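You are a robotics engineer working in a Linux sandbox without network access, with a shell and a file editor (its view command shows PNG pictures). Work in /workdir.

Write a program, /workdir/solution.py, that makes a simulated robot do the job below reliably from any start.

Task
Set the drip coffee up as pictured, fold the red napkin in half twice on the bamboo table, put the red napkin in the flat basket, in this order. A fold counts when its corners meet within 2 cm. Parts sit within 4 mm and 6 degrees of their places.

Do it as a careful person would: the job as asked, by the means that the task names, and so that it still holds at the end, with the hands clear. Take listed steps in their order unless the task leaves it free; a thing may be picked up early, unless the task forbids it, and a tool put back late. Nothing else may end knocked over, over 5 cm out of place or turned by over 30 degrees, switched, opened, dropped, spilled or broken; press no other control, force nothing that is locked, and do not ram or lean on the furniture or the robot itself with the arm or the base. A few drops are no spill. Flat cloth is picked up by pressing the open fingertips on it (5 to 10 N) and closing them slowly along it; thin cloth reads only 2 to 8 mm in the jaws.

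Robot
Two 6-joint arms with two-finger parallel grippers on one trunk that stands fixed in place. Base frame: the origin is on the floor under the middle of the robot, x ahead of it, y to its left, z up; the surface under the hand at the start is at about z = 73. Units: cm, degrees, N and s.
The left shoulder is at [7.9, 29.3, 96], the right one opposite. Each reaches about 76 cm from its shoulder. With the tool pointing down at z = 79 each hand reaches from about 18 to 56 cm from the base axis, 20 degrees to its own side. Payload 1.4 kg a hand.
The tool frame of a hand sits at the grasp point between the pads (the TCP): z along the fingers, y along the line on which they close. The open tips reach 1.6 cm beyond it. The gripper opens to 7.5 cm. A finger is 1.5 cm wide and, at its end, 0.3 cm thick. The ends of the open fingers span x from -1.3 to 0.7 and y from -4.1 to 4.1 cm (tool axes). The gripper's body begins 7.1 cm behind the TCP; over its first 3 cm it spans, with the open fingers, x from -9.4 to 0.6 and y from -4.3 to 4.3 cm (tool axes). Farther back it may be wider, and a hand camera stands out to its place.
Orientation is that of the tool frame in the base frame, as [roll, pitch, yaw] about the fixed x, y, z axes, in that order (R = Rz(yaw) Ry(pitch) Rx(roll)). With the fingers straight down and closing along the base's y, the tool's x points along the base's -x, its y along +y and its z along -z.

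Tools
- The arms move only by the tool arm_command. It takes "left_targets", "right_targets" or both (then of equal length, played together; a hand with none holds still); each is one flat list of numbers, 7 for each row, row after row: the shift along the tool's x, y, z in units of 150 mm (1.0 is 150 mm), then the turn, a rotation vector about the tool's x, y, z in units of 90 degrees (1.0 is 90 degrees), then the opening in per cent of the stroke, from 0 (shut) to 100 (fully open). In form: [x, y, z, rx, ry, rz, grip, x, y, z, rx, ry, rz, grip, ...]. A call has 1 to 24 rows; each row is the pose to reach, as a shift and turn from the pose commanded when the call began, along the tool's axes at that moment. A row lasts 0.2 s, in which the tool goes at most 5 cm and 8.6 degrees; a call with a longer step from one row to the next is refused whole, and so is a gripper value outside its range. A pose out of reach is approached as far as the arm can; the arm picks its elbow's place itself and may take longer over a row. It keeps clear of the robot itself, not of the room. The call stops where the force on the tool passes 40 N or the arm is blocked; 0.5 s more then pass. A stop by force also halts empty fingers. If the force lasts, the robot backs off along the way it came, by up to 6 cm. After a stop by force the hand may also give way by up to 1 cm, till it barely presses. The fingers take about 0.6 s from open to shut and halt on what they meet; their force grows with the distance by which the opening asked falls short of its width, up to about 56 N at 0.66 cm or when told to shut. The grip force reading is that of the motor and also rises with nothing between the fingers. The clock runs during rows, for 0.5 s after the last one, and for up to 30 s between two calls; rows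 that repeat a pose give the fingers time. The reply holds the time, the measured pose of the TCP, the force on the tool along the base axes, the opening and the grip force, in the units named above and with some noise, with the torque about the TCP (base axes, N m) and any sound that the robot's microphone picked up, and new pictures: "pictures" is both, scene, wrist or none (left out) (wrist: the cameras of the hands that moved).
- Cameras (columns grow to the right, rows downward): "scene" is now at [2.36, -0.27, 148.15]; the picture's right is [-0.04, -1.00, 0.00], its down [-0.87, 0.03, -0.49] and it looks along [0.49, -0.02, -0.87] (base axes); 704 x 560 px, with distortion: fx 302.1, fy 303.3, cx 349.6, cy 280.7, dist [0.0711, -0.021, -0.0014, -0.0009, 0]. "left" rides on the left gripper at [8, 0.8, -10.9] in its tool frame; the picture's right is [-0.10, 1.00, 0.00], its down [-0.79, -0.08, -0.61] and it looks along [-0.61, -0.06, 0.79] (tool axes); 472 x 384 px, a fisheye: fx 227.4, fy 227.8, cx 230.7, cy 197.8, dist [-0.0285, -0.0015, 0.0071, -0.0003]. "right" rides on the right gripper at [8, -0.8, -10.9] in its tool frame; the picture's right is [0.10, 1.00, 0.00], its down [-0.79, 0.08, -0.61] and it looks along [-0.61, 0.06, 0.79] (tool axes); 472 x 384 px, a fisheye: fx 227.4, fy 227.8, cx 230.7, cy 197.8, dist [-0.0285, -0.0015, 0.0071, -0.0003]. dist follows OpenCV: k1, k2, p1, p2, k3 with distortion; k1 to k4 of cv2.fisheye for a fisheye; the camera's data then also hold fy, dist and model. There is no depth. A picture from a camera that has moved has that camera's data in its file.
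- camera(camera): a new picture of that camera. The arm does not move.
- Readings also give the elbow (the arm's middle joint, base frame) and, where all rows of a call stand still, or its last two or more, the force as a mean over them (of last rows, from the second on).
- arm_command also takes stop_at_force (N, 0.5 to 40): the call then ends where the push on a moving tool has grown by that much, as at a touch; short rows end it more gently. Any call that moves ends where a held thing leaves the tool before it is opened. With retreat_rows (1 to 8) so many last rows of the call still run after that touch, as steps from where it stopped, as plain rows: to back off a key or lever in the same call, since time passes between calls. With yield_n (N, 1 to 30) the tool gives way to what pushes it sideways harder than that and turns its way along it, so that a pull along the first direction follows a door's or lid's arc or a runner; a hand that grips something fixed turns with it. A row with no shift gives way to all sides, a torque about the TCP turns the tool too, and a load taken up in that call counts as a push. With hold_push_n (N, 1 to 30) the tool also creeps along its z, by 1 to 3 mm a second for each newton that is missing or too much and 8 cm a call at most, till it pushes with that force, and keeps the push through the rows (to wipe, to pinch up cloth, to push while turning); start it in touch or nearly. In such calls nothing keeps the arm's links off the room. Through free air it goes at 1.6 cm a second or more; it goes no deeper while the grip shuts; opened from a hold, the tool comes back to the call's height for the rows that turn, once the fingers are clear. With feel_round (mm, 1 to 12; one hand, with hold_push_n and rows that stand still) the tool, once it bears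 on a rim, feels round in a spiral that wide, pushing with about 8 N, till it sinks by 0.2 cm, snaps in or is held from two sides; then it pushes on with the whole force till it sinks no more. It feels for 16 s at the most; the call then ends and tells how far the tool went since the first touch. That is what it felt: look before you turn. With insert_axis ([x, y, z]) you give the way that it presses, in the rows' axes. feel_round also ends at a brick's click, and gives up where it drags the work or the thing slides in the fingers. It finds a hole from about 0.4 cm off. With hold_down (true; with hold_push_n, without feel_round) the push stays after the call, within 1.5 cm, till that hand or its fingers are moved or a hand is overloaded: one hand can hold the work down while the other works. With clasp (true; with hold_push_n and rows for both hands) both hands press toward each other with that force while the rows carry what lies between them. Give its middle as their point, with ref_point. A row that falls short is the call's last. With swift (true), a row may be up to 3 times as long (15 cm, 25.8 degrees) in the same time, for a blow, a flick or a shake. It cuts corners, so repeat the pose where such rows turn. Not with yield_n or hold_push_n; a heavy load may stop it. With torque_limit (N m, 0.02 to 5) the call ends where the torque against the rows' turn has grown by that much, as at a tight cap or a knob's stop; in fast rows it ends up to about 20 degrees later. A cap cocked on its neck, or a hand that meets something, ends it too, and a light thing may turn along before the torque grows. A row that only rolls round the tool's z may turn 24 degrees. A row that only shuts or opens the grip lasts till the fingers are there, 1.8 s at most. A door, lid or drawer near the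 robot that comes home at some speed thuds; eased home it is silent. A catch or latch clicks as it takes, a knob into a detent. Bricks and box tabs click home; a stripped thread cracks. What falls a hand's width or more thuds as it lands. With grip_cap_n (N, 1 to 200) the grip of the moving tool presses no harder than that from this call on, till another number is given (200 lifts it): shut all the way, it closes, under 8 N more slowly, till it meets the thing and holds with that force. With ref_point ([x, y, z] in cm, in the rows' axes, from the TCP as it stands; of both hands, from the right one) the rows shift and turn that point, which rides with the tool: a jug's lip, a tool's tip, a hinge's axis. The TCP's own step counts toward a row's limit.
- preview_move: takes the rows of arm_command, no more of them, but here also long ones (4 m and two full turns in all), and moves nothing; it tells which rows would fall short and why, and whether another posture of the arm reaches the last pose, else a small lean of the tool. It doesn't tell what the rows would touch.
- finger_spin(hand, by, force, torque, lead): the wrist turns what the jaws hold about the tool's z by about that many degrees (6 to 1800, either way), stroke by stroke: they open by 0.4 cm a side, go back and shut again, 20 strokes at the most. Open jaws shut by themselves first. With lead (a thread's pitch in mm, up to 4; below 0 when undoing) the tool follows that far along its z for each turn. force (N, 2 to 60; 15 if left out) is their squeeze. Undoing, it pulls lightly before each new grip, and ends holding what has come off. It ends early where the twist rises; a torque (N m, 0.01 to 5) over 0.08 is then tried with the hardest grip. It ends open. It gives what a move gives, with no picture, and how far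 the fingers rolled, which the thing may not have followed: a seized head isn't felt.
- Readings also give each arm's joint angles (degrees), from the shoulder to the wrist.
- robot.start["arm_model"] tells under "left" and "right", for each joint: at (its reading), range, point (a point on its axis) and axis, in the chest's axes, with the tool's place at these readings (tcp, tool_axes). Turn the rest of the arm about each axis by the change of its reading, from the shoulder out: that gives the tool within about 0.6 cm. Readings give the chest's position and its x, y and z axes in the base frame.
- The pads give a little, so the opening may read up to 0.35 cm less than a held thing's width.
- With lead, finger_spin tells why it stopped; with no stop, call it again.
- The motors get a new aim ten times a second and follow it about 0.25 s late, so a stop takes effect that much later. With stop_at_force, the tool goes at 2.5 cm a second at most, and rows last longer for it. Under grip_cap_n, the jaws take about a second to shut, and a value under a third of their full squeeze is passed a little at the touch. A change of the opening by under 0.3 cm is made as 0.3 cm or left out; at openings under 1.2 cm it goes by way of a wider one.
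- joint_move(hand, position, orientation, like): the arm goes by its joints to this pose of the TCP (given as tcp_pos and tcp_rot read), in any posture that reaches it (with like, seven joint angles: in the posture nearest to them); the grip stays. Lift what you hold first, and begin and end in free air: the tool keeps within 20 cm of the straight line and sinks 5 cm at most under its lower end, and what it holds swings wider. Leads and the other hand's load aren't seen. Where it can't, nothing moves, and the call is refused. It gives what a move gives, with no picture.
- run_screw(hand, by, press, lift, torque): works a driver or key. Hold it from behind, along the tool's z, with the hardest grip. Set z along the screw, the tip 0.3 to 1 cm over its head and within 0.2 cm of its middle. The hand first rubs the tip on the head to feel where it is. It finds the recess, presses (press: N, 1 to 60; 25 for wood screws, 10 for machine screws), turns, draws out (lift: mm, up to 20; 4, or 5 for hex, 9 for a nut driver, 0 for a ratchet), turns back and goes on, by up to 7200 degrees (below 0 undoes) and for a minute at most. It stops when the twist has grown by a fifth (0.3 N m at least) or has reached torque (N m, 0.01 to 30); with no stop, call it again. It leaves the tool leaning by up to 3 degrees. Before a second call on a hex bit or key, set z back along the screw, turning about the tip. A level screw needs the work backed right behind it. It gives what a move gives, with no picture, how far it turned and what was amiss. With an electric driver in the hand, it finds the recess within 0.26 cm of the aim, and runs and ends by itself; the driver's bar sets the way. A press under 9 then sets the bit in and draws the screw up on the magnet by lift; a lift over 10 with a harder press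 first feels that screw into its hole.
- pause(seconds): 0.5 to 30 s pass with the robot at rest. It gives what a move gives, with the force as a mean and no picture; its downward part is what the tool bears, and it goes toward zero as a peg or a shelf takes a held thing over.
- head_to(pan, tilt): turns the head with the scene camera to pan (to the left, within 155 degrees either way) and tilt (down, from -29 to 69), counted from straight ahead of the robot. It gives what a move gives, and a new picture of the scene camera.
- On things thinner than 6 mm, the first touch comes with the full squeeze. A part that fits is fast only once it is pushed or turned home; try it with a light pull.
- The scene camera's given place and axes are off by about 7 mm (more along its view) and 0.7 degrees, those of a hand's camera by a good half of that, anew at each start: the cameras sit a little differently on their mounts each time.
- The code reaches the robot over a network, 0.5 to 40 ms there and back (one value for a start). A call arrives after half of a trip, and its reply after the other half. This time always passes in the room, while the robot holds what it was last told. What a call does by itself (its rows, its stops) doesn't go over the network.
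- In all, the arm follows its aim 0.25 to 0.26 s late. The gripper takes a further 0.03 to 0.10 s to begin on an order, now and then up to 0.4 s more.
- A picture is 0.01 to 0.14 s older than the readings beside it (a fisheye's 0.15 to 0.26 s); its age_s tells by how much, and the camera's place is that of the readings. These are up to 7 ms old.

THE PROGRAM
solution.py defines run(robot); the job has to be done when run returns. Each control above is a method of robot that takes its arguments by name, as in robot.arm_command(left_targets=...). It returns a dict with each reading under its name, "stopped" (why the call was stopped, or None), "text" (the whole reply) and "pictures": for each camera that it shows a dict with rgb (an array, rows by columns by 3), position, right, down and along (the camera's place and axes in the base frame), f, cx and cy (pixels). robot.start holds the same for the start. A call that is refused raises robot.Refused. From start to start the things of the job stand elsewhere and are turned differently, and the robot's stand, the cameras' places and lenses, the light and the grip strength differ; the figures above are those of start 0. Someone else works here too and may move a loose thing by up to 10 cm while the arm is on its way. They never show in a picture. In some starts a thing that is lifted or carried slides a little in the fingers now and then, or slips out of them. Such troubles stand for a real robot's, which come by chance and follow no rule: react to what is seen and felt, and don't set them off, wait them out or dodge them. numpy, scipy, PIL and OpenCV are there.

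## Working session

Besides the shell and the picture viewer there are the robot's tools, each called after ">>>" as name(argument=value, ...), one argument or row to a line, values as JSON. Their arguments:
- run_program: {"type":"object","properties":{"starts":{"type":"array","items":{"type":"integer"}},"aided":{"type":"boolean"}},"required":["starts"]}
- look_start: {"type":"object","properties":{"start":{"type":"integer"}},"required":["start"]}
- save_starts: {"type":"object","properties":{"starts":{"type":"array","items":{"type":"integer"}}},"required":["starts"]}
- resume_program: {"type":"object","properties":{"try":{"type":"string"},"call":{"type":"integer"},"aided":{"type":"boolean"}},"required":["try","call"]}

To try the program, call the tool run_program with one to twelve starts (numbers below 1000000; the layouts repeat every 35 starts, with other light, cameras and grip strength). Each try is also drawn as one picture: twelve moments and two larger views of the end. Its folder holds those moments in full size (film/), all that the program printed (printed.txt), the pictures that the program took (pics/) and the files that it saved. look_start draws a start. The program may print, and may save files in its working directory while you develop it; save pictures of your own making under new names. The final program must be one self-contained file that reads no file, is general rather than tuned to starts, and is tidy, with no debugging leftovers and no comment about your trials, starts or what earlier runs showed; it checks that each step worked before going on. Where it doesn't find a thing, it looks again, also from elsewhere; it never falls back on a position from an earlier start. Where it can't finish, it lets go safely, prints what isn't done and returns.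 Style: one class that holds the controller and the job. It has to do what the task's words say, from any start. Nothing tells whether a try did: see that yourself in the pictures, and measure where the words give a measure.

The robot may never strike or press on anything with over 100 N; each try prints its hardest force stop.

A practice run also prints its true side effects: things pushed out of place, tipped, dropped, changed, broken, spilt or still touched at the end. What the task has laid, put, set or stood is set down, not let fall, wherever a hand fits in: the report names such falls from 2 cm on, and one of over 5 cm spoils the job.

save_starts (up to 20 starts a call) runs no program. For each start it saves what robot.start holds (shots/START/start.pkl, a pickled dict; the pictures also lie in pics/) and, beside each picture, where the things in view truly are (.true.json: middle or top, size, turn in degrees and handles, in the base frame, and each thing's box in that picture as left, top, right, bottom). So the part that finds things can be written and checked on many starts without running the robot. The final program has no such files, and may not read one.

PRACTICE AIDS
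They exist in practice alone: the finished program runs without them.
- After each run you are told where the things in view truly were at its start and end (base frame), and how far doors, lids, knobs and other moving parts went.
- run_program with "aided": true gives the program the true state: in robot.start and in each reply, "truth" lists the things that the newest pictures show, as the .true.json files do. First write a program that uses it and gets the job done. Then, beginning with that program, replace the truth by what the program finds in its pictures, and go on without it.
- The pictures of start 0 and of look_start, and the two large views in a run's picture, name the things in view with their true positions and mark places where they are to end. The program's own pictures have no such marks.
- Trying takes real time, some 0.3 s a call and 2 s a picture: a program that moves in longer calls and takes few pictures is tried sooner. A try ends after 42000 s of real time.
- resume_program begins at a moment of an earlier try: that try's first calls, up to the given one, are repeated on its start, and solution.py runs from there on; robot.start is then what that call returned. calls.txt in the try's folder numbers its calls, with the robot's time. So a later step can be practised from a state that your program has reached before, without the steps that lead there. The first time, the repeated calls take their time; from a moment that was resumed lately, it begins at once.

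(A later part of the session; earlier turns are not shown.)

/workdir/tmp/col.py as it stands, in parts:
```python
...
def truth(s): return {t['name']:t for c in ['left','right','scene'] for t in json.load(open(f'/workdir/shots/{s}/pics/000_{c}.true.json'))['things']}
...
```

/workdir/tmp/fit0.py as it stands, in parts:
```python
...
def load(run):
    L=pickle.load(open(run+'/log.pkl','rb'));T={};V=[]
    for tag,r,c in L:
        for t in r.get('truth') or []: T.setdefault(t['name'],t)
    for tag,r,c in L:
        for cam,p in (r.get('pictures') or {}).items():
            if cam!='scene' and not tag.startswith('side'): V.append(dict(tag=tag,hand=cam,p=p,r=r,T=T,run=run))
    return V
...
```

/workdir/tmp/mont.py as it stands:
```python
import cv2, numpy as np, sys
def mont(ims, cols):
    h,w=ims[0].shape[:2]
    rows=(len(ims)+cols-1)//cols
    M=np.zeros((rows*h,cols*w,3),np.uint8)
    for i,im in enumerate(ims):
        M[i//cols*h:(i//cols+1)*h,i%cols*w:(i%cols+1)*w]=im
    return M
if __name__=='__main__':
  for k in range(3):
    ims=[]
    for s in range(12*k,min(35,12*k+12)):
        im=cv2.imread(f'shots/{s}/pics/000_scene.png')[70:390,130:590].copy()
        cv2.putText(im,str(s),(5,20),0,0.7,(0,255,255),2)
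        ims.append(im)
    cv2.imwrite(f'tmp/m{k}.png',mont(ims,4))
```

```bash
cd /workdir && cat tmp/kin.py && cat tmp/cam.py && cat tmp/fit0.py && cat tmp/show.py
```

```text
import numpy as np
from scipy.spatial.transform import Rotation as Ro
np.set_printoptions(precision=3,suppress=True,linewidth=170)
def Rx(a): a=np.radians(a);c,s=np.cos(a),np.sin(a);return np.array([[1,0,0],[0,c,-s],[0,s,c]])
def Ry(a): a=np.radians(a);c,s=np.cos(a),np.sin(a);return np.array([[c,0,s],[0,1,0],[-s,0,c]])
def Rz(a): a=np.radians(a);c,s=np.cos(a),np.sin(a);return np.array([[c,-s,0],[s,c,0],[0,0,1]])
T0=np.array([[0,0,1],[0,1,0],[-1,0,0.]])
DOWN=np.diag([-1,1,-1.])
SG={'left':-1,'right':1}
LO=np.array([-148,-88,2,-88,2,-118]);HI=np.array([173,118,175,88,178,118])
def fk(h,q,full=False):
    s=SG[h]
    p=np.array([6,-30*s,96.]);R=Rz(s*q[0]);P=[p]
    p=p+R@[2,0,0];R=R@Ry(q[1]);P.append(p)
    p=p+R@[0,0,26.4];R=R@Ry(q[2]-90);P.append(p)
    p=p+R@[24.5,0,6];R=R@Ry(q[3]);P.append(p)
    p=p+R@[7.4,0,0];R=R@Rz(-s*(q[4]-90));P.append(p)
    R=R@Rx(s*q[5]);p=p+R@[16.63,0,-4.4];P.append(p)
    if full: return p,R@T0,np.array(P)
    return p,R@T0
def ik(h,p,R):
    s=SG[h];F=R@T0.T
    w=np.asarray(p)-F@[16.63,0,-4.4]-[6,-30*s,96.]
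    a=np.degrees(np.arctan2(w[1],w[0]))
    G=Rz(-a)@F
    yaw=np.degrees(np.arcsin(np.clip(G[1,0],-1,1)));pit=np.degrees(np.arctan2(-G[2,0],G[0,0]))
    H=Rz(-yaw)@Ry(-pit)@G;roll=np.degrees(np.arctan2(H[2,1],H[1,1]))
    r=np.hypot(w[0],w[1])-2-7.4*np.cos(np.radians(pit));z=w[2]+7.4*np.sin(np.radians(pit))
    L1=26.4;L2=np.hypot(24.5,6);d=np.hypot(r,z)
    c=(d*d-L1*L1-L2*L2)/(2*L1*L2)
    if abs(c)>1: return None
    e=np.arccos(c)
    q2=np.degrees(np.arctan2(r,z)-np.arctan2(L2*np.sin(e),L1+L2*np.cos(e)))
    q3=np.degrees(e)+np.degrees(np.arctan2(6,24.5))
    return np.array([s*a,q2,q3,pit-q2-(q3-90),90-s*yaw,s*roll])
def ok(q,m=3,el=30):
    return q is not None and np.all(q>LO+m) and np.all(q<HI-m) and q[2]>el
def ori(yaw,lean): return Rz(yaw)@Ry(-lean)@DOWN
if __name__=='__main__':
    print(fk('left',[21.67,21.64,86.23,71.96,90.2,21.65]));print(fk('right',[28.6, 11.67, 94.68, 73.45, 89.72, 28.72]))
    print(ik('right',*fk('right',[28.6, 11.67, 94.68, 73.45, 69.72, 28.72])))
    for D,z in [(50,79),(55,79),(60,79),(64,79),(68,79),(55,92),(60,92),(64,92),(68,92)]:
        print('dist',D,'z',z)
        for lean in range(-60,61,10):
            print(f'{lean:4d}',''.join('#' if ok(ik('right',[6+D,-30,z],ori(y,lean))) else '.' for y in range(0,181,5)))
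import numpy as np, cv2
from scipy.spatial.transform import Rotation as Ro
def campose(p): 
    R=np.array([p['right'],p['down'],p['along']],float).T
    u,_,vt=np.linalg.svd(R); return np.array(p['position'],float),u@vt
def proj(p,X,pose=None):
    t,R=pose or campose(p)
    c=(np.asarray(X,float)-t)@R; x,y,z=c[...,0],c[...,1],c[...,2]; k=p['dist']
    if p['model']=='fisheye':
        r=np.hypot(x,y)+1e-9; th=np.arctan2(r,z); t2=th*th
        s=th*(1+t2*(k[0]+t2*(k[1]+t2*(k[2]+t2*k[3]))))/r; u,v=x*s,y*s
    else:
        x=x/z;y=y/z;r2=x*x+y*y;s=1+r2*(k[0]+r2*(k[1]+r2*k[4]))
        u=x*s+2*k[2]*x*y+k[3]*(r2+2*x*x); v=y*s+k[2]*(r2+2*y*y)+2*k[3]*x*y
    return np.stack([u*p['f']+p['cx'],v*p['fy']+p['cy']],-1)
def circ(c,r,z,n=60):
    a=np.linspace(0,2*np.pi,n,endpoint=False); return np.c_[c[0]+r*np.cos(a),c[1]+r*np.sin(a),np.full(n,z)]
def draw(im,uv,sc,col=(0,255,0),closed=True):
    cv2.polylines(im,[np.round(((uv+.5)*sc-.5)*16).astype(np.int32)],closed,col,1,cv2.LINE_AA,4)
def rect(c,sx,sy,yaw,z,n=20):
    a=np.radians(yaw);R=np.array([[np.cos(a),-np.sin(a)],[np.sin(a),np.cos(a)]])
    P=np.array([[1,1],[-1,1],[-1,-1],[1,-1],[1,1]])*[sx/2,sy/2]
    Q=np.concatenate([np.linspace(P[i],P[i+1],n) for i in range(4)])@R.T+c[:2]
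    return np.c_[Q,np.full(len(Q),z)]
def overlay(p,T,sc=2,pose=None):
    im=cv2.resize(p['rgb'][...,::-1],None,fx=sc,fy=sc,interpolation=cv2.INTER_CUBIC)
    for n,r,z in [('small tumbler',2.8,80.8),('phin cup',2.7,79.1),('phin press',2.28,73.1),('phin lid',2.88,73.4),('milk pot',2.08,77.6),('small tea cup',2.33,77.2)]:
        if n in T: draw(im,proj(p,circ(T[n]['centre'],r,z),pose),sc)
    s=T['coffee server'];draw(im,proj(p,rect(s['centre'],17,13.6,s['yaw'],74.2),pose),sc)
    s=T['flat basket'];draw(im,proj(p,rect(s['centre'],20,20,s['yaw'],75.4),pose),sc)
    return im
import pickle,cv2,numpy as np,sys
from scipy.optimize import least_squares
from scipy.ndimage import map_coordinates
sys.path.insert(0,'/workdir/tmp')
from cam import *
from mont import mont
np.set_printoptions(precision=2,suppress=True,linewidth=170)
def chans(rgb):
    f=cv2.GaussianBlur(rgb.astype(np.float32),(0,0),0.8); l=np.log(f+12)
    return np.dstack([np.log(f.mean(2)+25),l[...,2]-l[...,0]*.5-l[...,1]*.5,l[...,0]-l[...,1]])
def handmask(p):
    m=np.zeros(p['rgb'].shape[:2],np.uint8)
    if p['model']!='fisheye': return m==0
    cv2.circle(m,(int(p['cx']),int(p['cy'])),232,1,-1)
    return m>0
def dark_hand(p):
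    f=cv2.GaussianBlur(p['rgb'].astype(np.float32),(0,0),1); return f
def rrect(c,yaw,a,b,r,z,n=14):
    P=[];N=[]
    for k,(sx,sy) in enumerate([(1,1),(-1,1),(-1,-1),(1,-1)]):
        for t in np.radians(90*k+np.array([15,45,75])):
            nn=np.array([np.cos(t),np.sin(t)]);P.append([sx*(a-r),sy*(b-r)]+r*nn);N.append(nn)
    for s in(1,-1):
        for t in np.linspace(-1,1,n): P+=[[t*(a-r),s*b],[s*a,t*(b-r)]];N+=[[0,s],[s,0]]
    y=np.radians(yaw);R=np.array([[np.cos(y),-np.sin(y)],[np.sin(y),np.cos(y)]])
    P=np.array(P)@R.T+c[:2];N=np.array(N)@R.T
    return np.c_[P,np.full(len(P),z)],np.c_[N,np.zeros(len(N))]
def ring(c,r,z,n=32):
    a=np.linspace(0,2*np.pi,n,endpoint=False);N=np.c_[np.cos(a),np.sin(a),0*a]
    return np.array([c[0],c[1],z])+r*N,N
G=dict(sa=8.5,sb=6.8,sr=1.5,sz=74.3,sa0=8.5,sb0=6.8,phin_r=2.42,phin_z=79.1,fl_r=3.65,fl_z=73.8,lid_r=2.88,lid_z=73.7,pr_r=2.28,pr_z=73.15,pot_r=1.95,pot_z=77.6,tea_r=2.22,tea_z=77.2)
def curves(T,t,g):
    C=[];s=T['coffee server']
    P,N=rrect(s['centre'],s['yaw'],g['sa'],g['sb'],g['sr'],g['sz']); near=((t-P)*N).sum(1)>0
    P0,_=rrect(s['centre'],s['yaw'],g['sa0'],g['sb0'],g['sr'],73.0)
    P[near]=P0[near]
    C.append(('server',P,N,'step',[1,0,0]))
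    C.append(('phin',*ring(T['phin cup']['centre'],g['phin_r'],g['phin_z']),'step',[1,0,0]))
    C.append(('flange',*ring(T['phin cup']['centre'],g['fl_r'],g['fl_z']),'step',[0,-2,0]))
    C.append(('lid',*ring(T['phin lid']['centre'],g['lid_r'],g['lid_z']),'step',[0,-2,0]))
    C.append(('press',*ring(T['phin press']['centre'],g['pr_r'],g['pr_z']),'step',[0,-2,0]))
    C.append(('pot',*ring(T['milk pot']['centre'],g['pot_r'],g['pot_z']),'ridge',[0.5,0,-4]))
    C.append(('tea',*ring(T['small tea cup']['centre'],g['tea_r'],g['tea_z']),'ridge',[2,1,0]))
    return C
CYL=[('small tumbler',2.8,80.8),('phin cup',2.7,79.1),('milk pot',2.1,77.6),('small tea cup',2.3,77.2)]
def visible(T,P,t,name):
    ok=np.ones(len(P),bool)
    for n,r,z in CYL:
        c=np.array(T[n]['centre'][:2])
        if (name,n) in [('phin','phin cup'),('pot','milk pot'),('tea','small tea cup')]: continue
        for zz in np.linspace(73.5,z,8):
            s=(zz-P[:,2])/(t[2]-P[:,2]);Q=P[:,:2]+s[:,None]*(t[:2]-P[:,:2])
            ok&=~((s>0)&(np.linalg.norm(Q-c,axis=1)<r+.3))
    return ok
def fingermask(p,hand):
    m=np.zeros(p['rgb'].shape[:2],np.uint8);cv2.circle(m,(int(p['cx']),int(p['cy'])),228,1,-1)
    if hand=='right': poly=[[172,156],[182,165],[172,265],[282,280],[283,175],[293,167],[320,200],[382,265],[330,384],[120,384],[75,265],[125,205]]
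    else: poly=[[472-11-x,y] for x,y in [[172,156],[182,165],[172,265],[282,280],[283,175],[293,167],[320,200],[382,265],[330,384],[120,384],[75,265],[125,205]]]
    k=np.zeros_like(m);cv2.fillPoly(k,[np.array(poly,np.int32)],1);k=cv2.dilate(k,np.ones((17,17),np.uint8))
    return (m>0)&(k==0)
def profile(ch,uv,n,kind,w,L):
    s=np.arange(-L-2,L+2.01,.5);X=uv[:,None]+s[None,:,None]*n[:,None]
    v=cv2.remap(ch@np.array(w,np.float32),X[...,0].astype(np.float32),X[...,1].astype(np.float32),cv2.INTER_LINEAR,borderMode=cv2.BORDER_REPLICATE)
    r=(v[:,6:-2]-v[:,2:-6]) if kind=='step' else (v[:,4:-4]-.5*(v[:,:-8]+v[:,8:]))*2
    return s[4:-4],r
def apply(pose,d):
    t,R=pose;return t+d[:3],Ro.from_rotvec(d[3:],degrees=True).as_matrix()@R
def measure(p,ch,mask,T,g,pose,L):
    M=[]
    for k,(name,P,N,kind,w) in enumerate(curves(T,pose[0],g)):
        uv=proj(p,P,pose);tg=proj(p,P+.05*np.cross([0,0,1],N),pose)-uv;n=np.c_[tg[:,1],-tg[:,0]];n/=np.linalg.norm(n,axis=1)[:,None]
        n*=np.sign(((proj(p,P+.05*N,pose)-uv)*n).sum(1))[:,None]
        I=np.round(uv).astype(int);ok=(I[:,0]>3)&(I[:,1]>3)&(I[:,0]<mask.shape[1]-4)&(I[:,1]<mask.shape[0]-4)
        ok[ok]=mask[I[ok,1],I[ok,0]];ok&=visible(T,P,pose[0],name)
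        if ok.sum()<3: continue
        s,r=profile(ch,uv[ok],n[ok],kind,w,L)
        j=np.argmax(r*np.exp(-.5*(s/L)**2),1);a=np.arange(len(j));good=(j>0)&(j<len(s)-1)&(r[a,j]>.08);j=np.clip(j,1,len(s)-2)
        y0,y1,y2=r[a,j-1],r[a,j],r[a,j+1];off=s[j]+.5*np.clip(.5*(y0-y2)/np.minimum(y0-2*y1+y2,-1e-6),-1,1)
        M.append((k,np.where(ok)[0][good],(uv[ok]+off[:,None]*n[ok])[good],n[ok][good]))
    return M
def resid(p,T,g,pose,M,t0):
    C=curves(T,t0,g)
    return np.concatenate([((proj(p,C[k][1][i],pose)-uv)*n).sum(1) for k,i,uv,n in M])
def coarse(p,ch,mask,T,g,pose,pivot):
    best=(-1,None);F={}
    C=curves(T,pose[0],g);chb=cv2.GaussianBlur(ch,(0,0),1.5)
    cand=np.array([[a,b,c] for a in np.arange(-7,7.1,1) for b in np.arange(-7,7.1,1) for c in np.arange(-6,6.1,2)])
    Rs=Ro.from_rotvec(cand,degrees=True).as_matrix();sc=np.zeros(len(cand))
    for name,P,N,kind,w in C:
        if kind!='step': continue
        v=chb@np.array(w,np.float32);ok=visible(T,P,pose[0],name);P=P[ok];N=N[ok]
        if len(P)==0: continue
        f=lambda Q:proj(p,np.einsum('kji,nj->kni',Rs,Q-pivot)+pivot,pose).astype(np.float32)
        a,b=f(P+.25*N),f(P-.25*N);S=lambda im,x:cv2.remap(im,x[...,0],x[...,1],cv2.INTER_LINEAR)
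        m=mask.astype(np.float32);sc+=(np.clip(S(v,a)-S(v,b),-.4,.4)*S(m,a)*S(m,b)).sum(1)
    Q=Rs[np.argmax(sc)];return Q@(pose[0]-pivot)+pivot,Q@pose[1]
def fit(p,hand,T,g,pivot,pose=None):
    ch=chans(p['rgb']);mask=fingermask(p,hand) if hand!='scene' else np.ones(ch.shape[:2],bool)
    if pose is None: pose=coarse(p,ch,mask,T,g,campose(p),pivot); Ls=[8,5,3,2]
    else: Ls=[2,2]
    for L in Ls:
        M=measure(p,ch,mask,T,g,pose,L)
        r=least_squares(lambda d:np.r_[resid(p,T,g,apply(pose,d),M,pose[0]),d*.3],np.zeros(6),loss='cauchy',f_scale=L/4)
        pose=apply(pose,r.x)
    return pose,M,resid(p,T,g,pose,M,pose[0])
def load(run):
    L=pickle.load(open(run+'/log.pkl','rb'));T={};V=[]
    for tag,r,c in L:
        for t in r.get('truth') or []: T.setdefault(t['name'],t)
    for tag,r,c in L:
        for cam,p in (r.get('pictures') or {}).items():
            if cam!='scene' and not tag.startswith('side'): V.append(dict(tag=tag,hand=cam,p=p,r=r,T=T,run=run))
    return V
def show(v,g,sc=1.3):
    p=v['p'];im=cv2.resize(p['rgb'][...,::-1],None,fx=sc,fy=sc,interpolation=cv2.INTER_CUBIC)
    for c in curves(v['T'],v['pose'][0],g):
        for u in proj(p,c[1],v['pose']): cv2.circle(im,tuple(np.round(((u+.5)*sc-.5)*16).astype(int)),12,(0,255,0),-1,cv2.LINE_AA,4)
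    return im
if __name__=='__main__':
    V=load('runs/004_start18')+load('runs/004_start0')
    for v in V:
        v['pose'],v['M'],e=fit(v['p'],v['hand'],v['T'],G,np.array(v['r'][v['hand']+'_tcp_pos']));v['n']=(abs(e)<1).sum();v['frac']=(abs(e)<1).mean()
    keys=list(G);g=dict(G)
    for it in range(3):
        W=[v for v in V if v['n']>80 and v['frac']>.7]
        A=np.zeros((len(keys),)*2);b=np.zeros(len(keys))
        for v in W:
            f=lambda d:resid(v['p'],v['T'],{k:g[k]+x for k,x in zip(keys,d[6:])},apply(v['pose'],d[:6]),v['M'],v['pose'][0])
            n=6+len(keys);e=f(np.zeros(n));J=np.array([(f(np.eye(n)[i]*1e-3)-e)/1e-3 for i in range(n)]).T;w=1/(1+(e/.6)**2)
            H=J.T@(J*w[:,None]);gr=J.T@(w*e);K=np.linalg.solve(H[:6,:6],np.c_[H[:6,6:],gr[:6]])
            A+=H[6:,6:]-H[6:,:6]@K[:,:-1];b+=gr[6:]-H[6:,:6]@K[:,-1]
        d=-np.linalg.solve(A+np.eye(len(keys)),b);g={k:g[k]+x for k,x in zip(keys,d)}
        for v in V:
            v['pose'],v['M'],e=fit(v['p'],v['hand'],v['T'],g,None,v['pose']);v['n']=(abs(e)<1).sum();v['frac']=(abs(e)<1).mean();v['rms']=np.median(abs(e))
        print(len(W),len(V),{k:round(float(x),2) for k,x in g.items()},np.median([v['rms'] for v in V]))
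    pickle.dump((V,g),open('tmp/V.pkl','wb'))
    cv2.imwrite('tmp/a.png',mont([show(v,g)[:330] for v in V[2::9]][:9],3))
import sys,pickle,cv2,numpy as np
sys.path.insert(0,'/workdir/tmp')
from mont import mont
L=pickle.load(open(sys.argv[1]+'/log.pkl','rb'))
cols=int(sys.argv[2]); sc=float(sys.argv[3]); ims=[]
for tag,r,c in L:
    for cam,p in (r.get('pictures') or {}).items():
        if f'{tag}:{cam}' in sys.argv[4:] or (tag in sys.argv[4:] and cam!='scene'):
            im=cv2.resize(p['rgb'][...,::-1],None,fx=sc,fy=sc,interpolation=cv2.INTER_CUBIC); cv2.putText(im,tag,(5,20),0,.6,(0,255,255),1); ims.append(im)
cv2.imwrite('/workdir/tmp/a.png',mont(ims,cols))
```

View /workdir/start0/pics/000_scene.png

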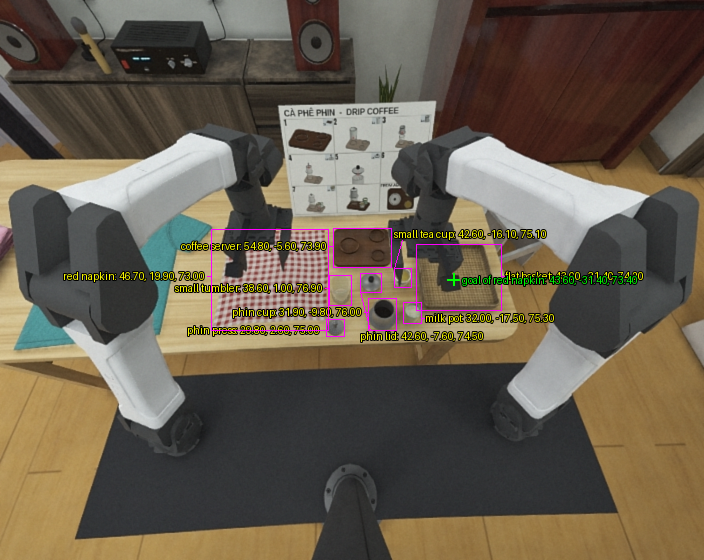

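```bash
cd /workdir && cat solution.py | tail -40 && cat tmp/mont.py tmp/col.py && python3 - <<'E'
import pickle,cv2,sys,numpy as np
sys.path.insert(0,'tmp')
from mont import mont
ims=[]
for s in (39,40,42,58,62,63):
    L=pickle.load(open(f'runs/008_start{s}/log.pkl','rb'))
    for tag,r,c in L:
        if tag=='scene':
            im=r['pictures']['scene']['rgb'][...,::-1][90:400,60:600]
            ims.append(cv2.resize(im,None,fx=1.4,fy=1.4,interpolation=cv2.INTER_CUBIC))
cv2.imwrite('tmp/a.png',mont(ims,2))
E
```

```text
    p=np.array([6,-30*s,96.]);R=Rz(s*q[0]);P=[p]
    p=p+R@[2,0,0];R=R@Ry(q[1]);P.append(p)
    p=p+R@[0,0,26.4];R=R@Ry(q[2]-90);P.append(p)
    p=p+R@[24.5,0,6];R=R@Ry(q[3]);P.append(p)
    p=p+R@[7.4,0,0];R=R@Rz(-s*(q[4]-90));P.append(p)
    R=R@Rx(s*q[5]);p=p+R@[16.63,0,-4.4];P.append(p)
    if full: return p,R@T0,np.array(P)
    return p,R@T0
def ik(h,p,R):
    s=SG[h];F=R@T0.T
    w=np.asarray(p)-F@[16.63,0,-4.4]-[6,-30*s,96.]
    a=np.degrees(np.arctan2(w[1],w[0]))
    G=Rz(-a)@F
    yaw=np.degrees(np.arcsin(np.clip(G[1,0],-1,1)));pit=np.degrees(np.arctan2(-G[2,0],G[0,0]))
    H=Rz(-yaw)@Ry(-pit)@G;roll=np.degrees(np.arctan2(H[2,1],H[1,1]))
    r=np.hypot(w[0],w[1])-2-7.4*np.cos(np.radians(pit));z=w[2]+7.4*np.sin(np.radians(pit))
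    L1=26.4;L2=np.hypot(24.5,6);d=np.hypot(r,z)
    c=(d*d-L1*L1-L2*L2)/(2*L1*L2)
    if abs(c)>1: return None
    e=np.arccos(c)
    q2=np.degrees(np.arctan2(r,z)-np.arctan2(L2*np.sin(e),L1+L2*np.cos(e)))
    q3=np.degrees(e)+np.degrees(np.arctan2(6,24.5))
    return np.array([s*a,q2,q3,pit-q2-(q3-90),90-s*yaw,s*roll])
def ok(q,m=3,el=30):
    return q is not None and np.all(q>LO+m) and np.all(q<HI-m) and q[2]>el
def ori(yaw,lean): return Rz(yaw)@Ry(-lean)@DOWN
def run(robot):
    b=B(robot)
    b.move('left',[22,40,100],ori(20,0),tag='parkL',v=4.5,w=8,hold=0)
    b.move('right',[22,-40,100],ori(-20,0),tag='parkR',v=4.5,w=8,hold=0)
    b.note(robot.head_to(pan=-8,tilt=58),'scene')
    T=b.truth
    S=np.array(T['coffee server']['centre']); C=np.array(T['phin lid']['centre']); G=np.array(T['small tumbler']['centre'])
    b.move('right',[C[0]-3,C[1],92],ori(10,15),tag='r1',pictures='wrist',hold=2,v=4.5,w=8)
    b.move('right',[G[0]-3,G[1],85],ori(10,40),tag='r2',pictures='wrist',hold=2,v=4.5,w=8)
    p=np.array([S[0]-3,S[1],82])
    while not ok(ik('right',p,ori(15,42))): p[0]-=1
    b.move('right',p,ori(15,42),tag='r3',pictures='wrist',hold=2,v=4.5,w=8)
    b.move('right',[C[0]-4,C[1]-3,90],ori(80,0),tag='r4',pictures='wrist',hold=2,v=4.5,w=8)
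    b.save()
import cv2, numpy as np, sys
def mont(ims, cols):
    h,w=ims[0].shape[:2]
    rows=(len(ims)+cols-1)//cols
    M=np.zeros((rows*h,cols*w,3),np.uint8)
    for i,im in enumerate(ims):
        M[i//cols*h:(i//cols+1)*h,i%cols*w:(i%cols+1)*w]=im
    return M
if __name__=='__main__':
  for k in range(3):
    ims=[]
    for s in range(12*k,min(35,12*k+12)):
        im=cv2.imread(f'shots/{s}/pics/000_scene.png')[70:390,130:590].copy()
        cv2.putText(im,str(s),(5,20),0,0.7,(0,255,255),2)
        ims.append(im)
    cv2.imwrite(f'tmp/m{k}.png',mont(ims,4))
import pickle,cv2,numpy as np,sys,json
sys.path.insert(0,'/workdir/tmp')
from fit0 import *
def truth(s): return {t['name']:t for c in ['left','right','scene'] for t in json.load(open(f'/workdir/shots/{s}/pics/000_{c}.true.json'))['things']}
if __name__=='__main__':
  rows=[];
  for s in range(0,35,2):
    S=pickle.load(open(f'shots/{s}/start.pkl','rb'));T=truth(s);p=S['pictures']['scene']
    pose=coarse(p,chans(p['rgb']),np.ones((560,704),bool),T,G,campose(p),campose(p)[0]) if 0 else campose(p)
    pose,M,e=fit(p,'scene',T,G,campose(p)[0]);ims=[]
    for n in ['small tumbler','phin cup','phin press','phin lid','milk pot','small tea cup']:
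        u=proj(p,T[n]['centre'],pose);ims.append(cv2.resize(cv2.getRectSubPix(p['rgb'],(40,40),tuple(u))[...,::-1],None,fx=2.5,fy=2.5,interpolation=cv2.INTER_CUBIC))
    rows.append(np.vstack(ims))
  cv2.imwrite('tmp/a.png',np.hstack(rows))
```

View /workdir/tmp/a.png

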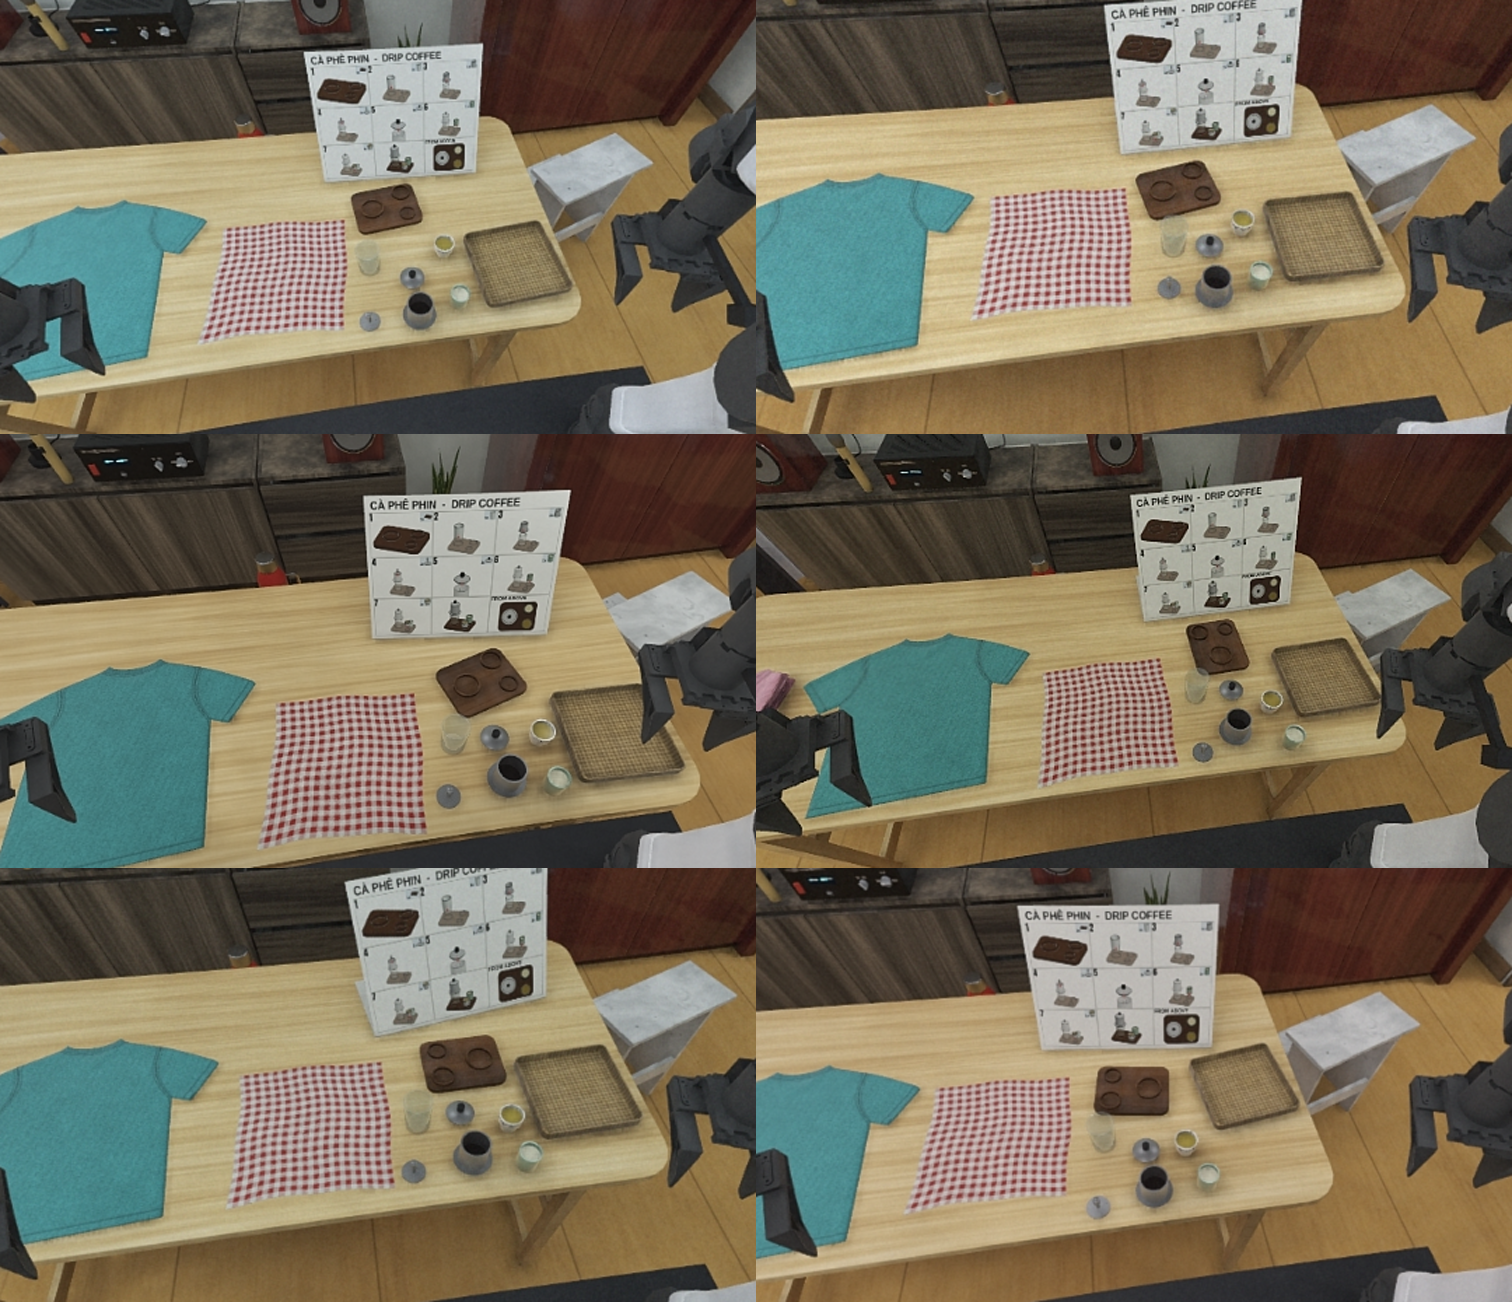

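```bash
cd /workdir && python3 tmp/show.py runs/008_start42 2 1.6 r1 r2 r3 r4
```

```text
(no output)
```

View /workdir/tmp/a.png

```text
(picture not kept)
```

```bash
cd /workdir && python3 - <<'E'
import sys,json,numpy as np
sys.path.insert(0,'tmp')
from col import truth
for s in range(35):
    T=truth(s);g=lambda n:'%4.1f,%5.1f'%tuple(T[n]['centre'][:2]) if n in T else '    ?     '
    tb=T['bamboo table']['centre']
    print('%2d'%s,'edge%4.1f'%(tb[0]-34.5),'srv',g('coffee server'),'%4d'%T['coffee server']['yaw'],'tum',g('small tumbler'),'ph',g('phin cup'),'pr',g('phin press'),'lid',g('phin lid'),'pot',g('milk pot'),'tea',g('small tea cup'),'nap',g('red napkin'),'bas',g('flat basket'),'card',g('coffee leaflet'))
print(json.dumps(truth(0)['red napkin']))
E
```

```text
Traceback (most recent call last):
  File "<stdin>", line 6, in <module>
KeyError: 'centre'
```

```bash
cd /workdir && python3 - <<'E'
import sys,json,numpy as np
sys.path.insert(0,'tmp')
from col import truth
print(json.dumps(truth(0)['bamboo table']))
for s in range(35):
    T=truth(s);g=lambda n:'%4.1f,%5.1f'%tuple(T[n]['centre'][:2]) if n in T else '    ?     '
    tb=T['bamboo table']; tb=tb.get('top') or tb.get('top_centre') or [v for k,v in tb.items() if isinstance(v,list)][0]
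    print('%2d'%s,'%4.1f'%(tb[0]-34.5),'srv',g('coffee server'),'%4d'%T['coffee server']['yaw'],'tum',g('small tumbler'),'ph',g('phin cup'),'pr',g('phin press'),'lid',g('phin lid'),'pot',g('milk pot'),'tea',g('small tea cup'),'nap',g('red napkin'),'bas',g('flat basket'),'cd',g('coffee leaflet'))
print(json.dumps(truth(0)['red napkin']))
E
```

```text
{"name": "bamboo table", "top": [60.0, 36.5, 73.0], "size": [161.0, 69.0], "yaw": -90.0}
 0 25.5 srv 54.8, -5.6  -92 tum 38.6,  1.0 ph 31.9, -9.8 pr 29.8,  2.6 lid 42.6, -7.6 pot 32.0,-17.5 tea 42.6,-16.1 nap 46.7, 19.9 bas 43.6,-31.4 cd     ?     
 1 30.5 srv 61.7,-20.1  -80 tum 44.4,-10.0 ph 39.4,-19.6 pr 34.0, -7.3 lid 48.2,-19.2 pot 39.4,-28.5 tea 48.8,-27.9 nap 52.0, 11.3 bas 48.1,-43.2 cd     ?     
 2 30.5 srv 61.3, -5.0  -93 tum 43.8,  0.7 ph 38.0, -8.7 pr 35.6,  1.7 lid 46.1, -8.8 pot 36.4,-16.2 tea 43.9,-16.3 nap 46.4, 21.7 bas 45.3,-32.7 cd     ?     
 3 30.5 srv 61.6,-13.7  -80 tum 47.4, -5.9 ph 37.1,-13.2 pr 37.7, -2.9 lid 47.8,-14.0 pot 37.3,-22.0 tea 46.6,-21.5 nap 50.1, 17.5 bas 53.9,-37.5 cd     ?     
 4 30.5 srv 67.0, -5.0  -83 tum 49.6,  0.9 ph 35.8, -8.9 pr 35.9,  2.1 lid 45.2, -8.6 pot 37.9,-18.1 tea 51.5,-17.2 nap 51.0, 21.7 bas 45.9,-33.3 cd     ?     
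 5 35.5 srv 70.4,-15.0  -79 tum 54.8,-11.6 ph 43.2,-18.0 pr 45.3, -9.4 lid 54.1,-19.1 pot 44.5,-27.0 tea 57.6,-26.6 nap 58.6, 12.3 bas 53.5,-42.6 cd     ?     
 6 25.5 srv 56.1,-22.8  -94 tum 38.5,-13.8 ph 31.0,-23.6 pr 29.7,-13.2 lid 42.5,-23.5 pot 33.9,-31.6 tea 42.5,-32.3 nap 45.2,  7.6 bas 42.6,-47.4 cd 75.3,-23.4
 7 20.5 srv 51.9,-24.5  -72 tum 37.8,-15.2 ph 28.8,-23.8 pr 27.2,-12.2 lid 37.8,-23.9 pot 26.5,-32.3 tea 36.4,-32.7 nap 37.5,  6.6 bas 35.7,-47.6 cd     ?     
 8 20.5 srv 50.9,-15.8  -81 tum 37.6, -4.3 ph 27.2,-17.8 pr 29.3, -6.8 lid 38.2,-12.6 pot 21.5,-28.7 tea 36.0,-21.8 nap 42.7, 15.6 bas 37.7,-37.7 cd     ?     
 9 35.5 srv 64.5,-24.0  -90 tum 50.0,-13.8 ph 43.4,-23.8 pr 40.1,-12.7 lid 52.5,-22.0 pot 40.1,-34.0 tea 51.0,-32.2 nap 53.2,  6.3 bas 54.0,-48.4 cd     ?     
10 30.5 srv 65.5, -5.9 -104 tum 48.7,  1.6 ph 37.9, -9.3 pr 35.5,  0.6 lid 47.7, -9.4 pot 38.7,-17.6 tea 47.5,-17.5 nap 48.2, 22.8 bas 45.8,-32.6 cd     ?     
11 25.5 srv 55.7, -7.2  -81 tum 39.8,  2.0 ph 32.8, -9.4 pr 29.4, -0.6 lid 42.9, -6.5 pot 31.7,-18.1 tea 42.1,-16.9 nap 42.7, 22.7 bas 41.9,-32.8 cd     ?     
12 30.5 srv 61.4,-17.6  -85 tum 43.5, -9.9 ph 38.9,-18.8 pr 32.5,-11.2 lid 47.8,-19.0 pot 34.2,-27.9 tea 43.3,-27.2 nap 48.7, 11.4 bas 46.0,-42.3 cd     ?     
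13 30.5 srv 58.0, -4.6  -87 tum 45.4,  7.3 ph 35.3, -3.7 pr 37.1,  6.1 lid 45.4, -2.5 pot 35.6,-14.9 tea 45.6,-11.2 nap 50.1, 25.9 bas 49.9,-29.1 cd     ?     
14 30.5 srv 59.5,-14.0  -90 tum 47.9, -6.4 ph 37.0,-13.8 pr 39.7, -3.8 lid 47.8,-14.0 pot 32.9,-24.3 tea 48.2,-22.9 nap 51.4, 17.6 bas 51.1,-37.7 cd     ?     
15 30.5 srv 60.5, -4.2  -93 tum 46.1,  2.3 ph 39.2,-11.0 pr 36.3,  1.3 lid 47.9, -9.7 pot 34.5,-19.6 tea 48.1,-17.6 nap 48.2, 20.6 bas 54.9,-32.8 cd     ?     
16 35.5 srv 65.5,-25.1  -95 tum 51.8,-15.2 ph 40.6,-23.3 pr 42.4,-13.0 lid 52.6,-23.5 pot 42.4,-32.9 tea 50.4,-31.3 nap 55.5,  7.2 bas 54.5,-48.0 cd     ?     
17 35.5 srv 66.1,-21.6  -89 tum 53.3,-10.6 ph 44.3,-19.0 pr 45.0, -9.6 lid 53.7,-19.7 pot 41.7,-27.5 tea 49.3,-27.1 nap 55.1, 10.9 bas 51.1,-42.9 cd     ?     
18 35.5 srv 67.1, -9.7  -75 tum 52.4, -0.4 ph 42.0, -9.7 pr 40.5,  0.9 lid 51.8,-11.1 pot 39.5,-18.1 tea 53.3,-18.3 nap 58.6, 22.0 bas 51.7,-33.4 cd     ?     
19 25.5 srv 62.2,-14.0  -91 tum 39.5, -4.5 ph 32.7,-13.3 pr 32.1, -2.3 lid 41.9,-13.2 pot 31.1,-21.8 tea 41.9,-22.9 nap 46.3, 16.5 bas 41.0,-37.3 cd     ?     
20 25.5 srv 54.5, -9.0  -90 tum 42.9,  0.3 ph 33.0, -8.7 pr 33.2, -0.2 lid 43.0, -7.6 pot 29.9,-16.5 tea 41.4,-16.0 nap 42.8, 20.9 bas 37.8,-32.6 cd     ?     
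21 30.5 srv 59.7,-15.0  -89 tum 47.1,-10.2 ph 37.8,-18.5 pr 36.2, -9.0 lid 47.8,-19.0 pot 37.2,-26.2 tea 44.1,-26.6 nap 47.5, 12.2 bas 47.9,-42.0 cd     ?     Traceback (most recent call last):
  File "<stdin>", line 7, in <module>
KeyError: 'bamboo table'
```

```bash
cd /workdir && cat runs/007_start19/out.txt | cut -c1-220 | tail -12; ls runs/007_start19 runs/007_start19/pics; python3 - <<'E'
import pickle,json
L=pickle.load(open('/workdir/runs/007_start19/log.pkl','rb'))
for tag,r,c in L:
    if r.get('pictures'): print(tag,list(r['pictures']))
for t in L[-1][1].get('truth',[]):
    if 'napkin' in t['name']: print(json.dumps(t))
E
```

```text
776 parkL left t 2.5 cmd [25 42 98] err [-0.17  0.12  0.08] rot [ 0.27 -0.07  0.  ] F [-0.6, -0.5, -0.4] gap 7.5 0.0 
781 a right t 4.2 cmd [ 32 -14  94] err [ 0.12 -0.12 -0.13] rot [ 0.01  0.31 -0.25] F [-0.6, 0.3, -0.5] gap 0.0 37.7 
788 a right t 6.7 cmd [ 61.2 -10.   88. ] err [0.3 0.3 1.3] rot [ 0.57 -1.81 -0.15] F [-4.4, -1.5, 0.4] gap 0.0 38.1 
794 a right t 8.6 cmd [ 61.2 -10.   78. ] err [0.06 0.16 0.47] rot [-0.01 -0.31 -0.25] F [0.7, 0.6, 0.3] gap 0.0 38.1 
801 a right t 10.1 cmd [ 61.2 -10.   75.2] err [0.38 0.29 1.46] rot [ 0.28 -1.06 -0.2 ] F [-0.3, 0.4, 2.3] gap 0.0 38.0 
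820 drag right t 14.4 cmd [ 49.2 -11.   75.2] err [1.9  0.53 1.5 ] rot [ 1.5  -4.05 -0.23] F [1.9, -0.2, 1.6] gap 0.0 38.3 
826 up right t 16.3 cmd [ 49.2 -11.   90.2] err [-0.05 -0.27 -0.26] rot [-0.35  0.32 -0.15] F [-1.6, -0.9, -0.1] gap 0.0 38.0 
runs/007_start19:
calls.txt
film
film.png
log.pkl
out.txt
pics
printed.txt
solution.py

runs/007_start19/pics:
000_left.json
000_left.png
000_right.json
000_right.png
000_scene.json
000_scene.png
006_right.json
006_right.png
007_right.json
007_right.png
start ['scene', 'right', 'left']
a ['right']
drag ['right']
{"name": "red napkin", "centre": [46.3, 16.5, 73.0], "corners": [[29.4, 30.9, 73.1], [31.9, 0.7, 73.1], [62.2, 2.7, 73.1], [59.7, 32.8, 73.1]], "top_z": 73.2, "own_corners": [[29.4, 30.9, 73.1], [31.9, 0.7, 73.1], [62.2, 2.7, 73.1], [59.7, 32.8, 73.1]], "lies_open": 1.0}
```

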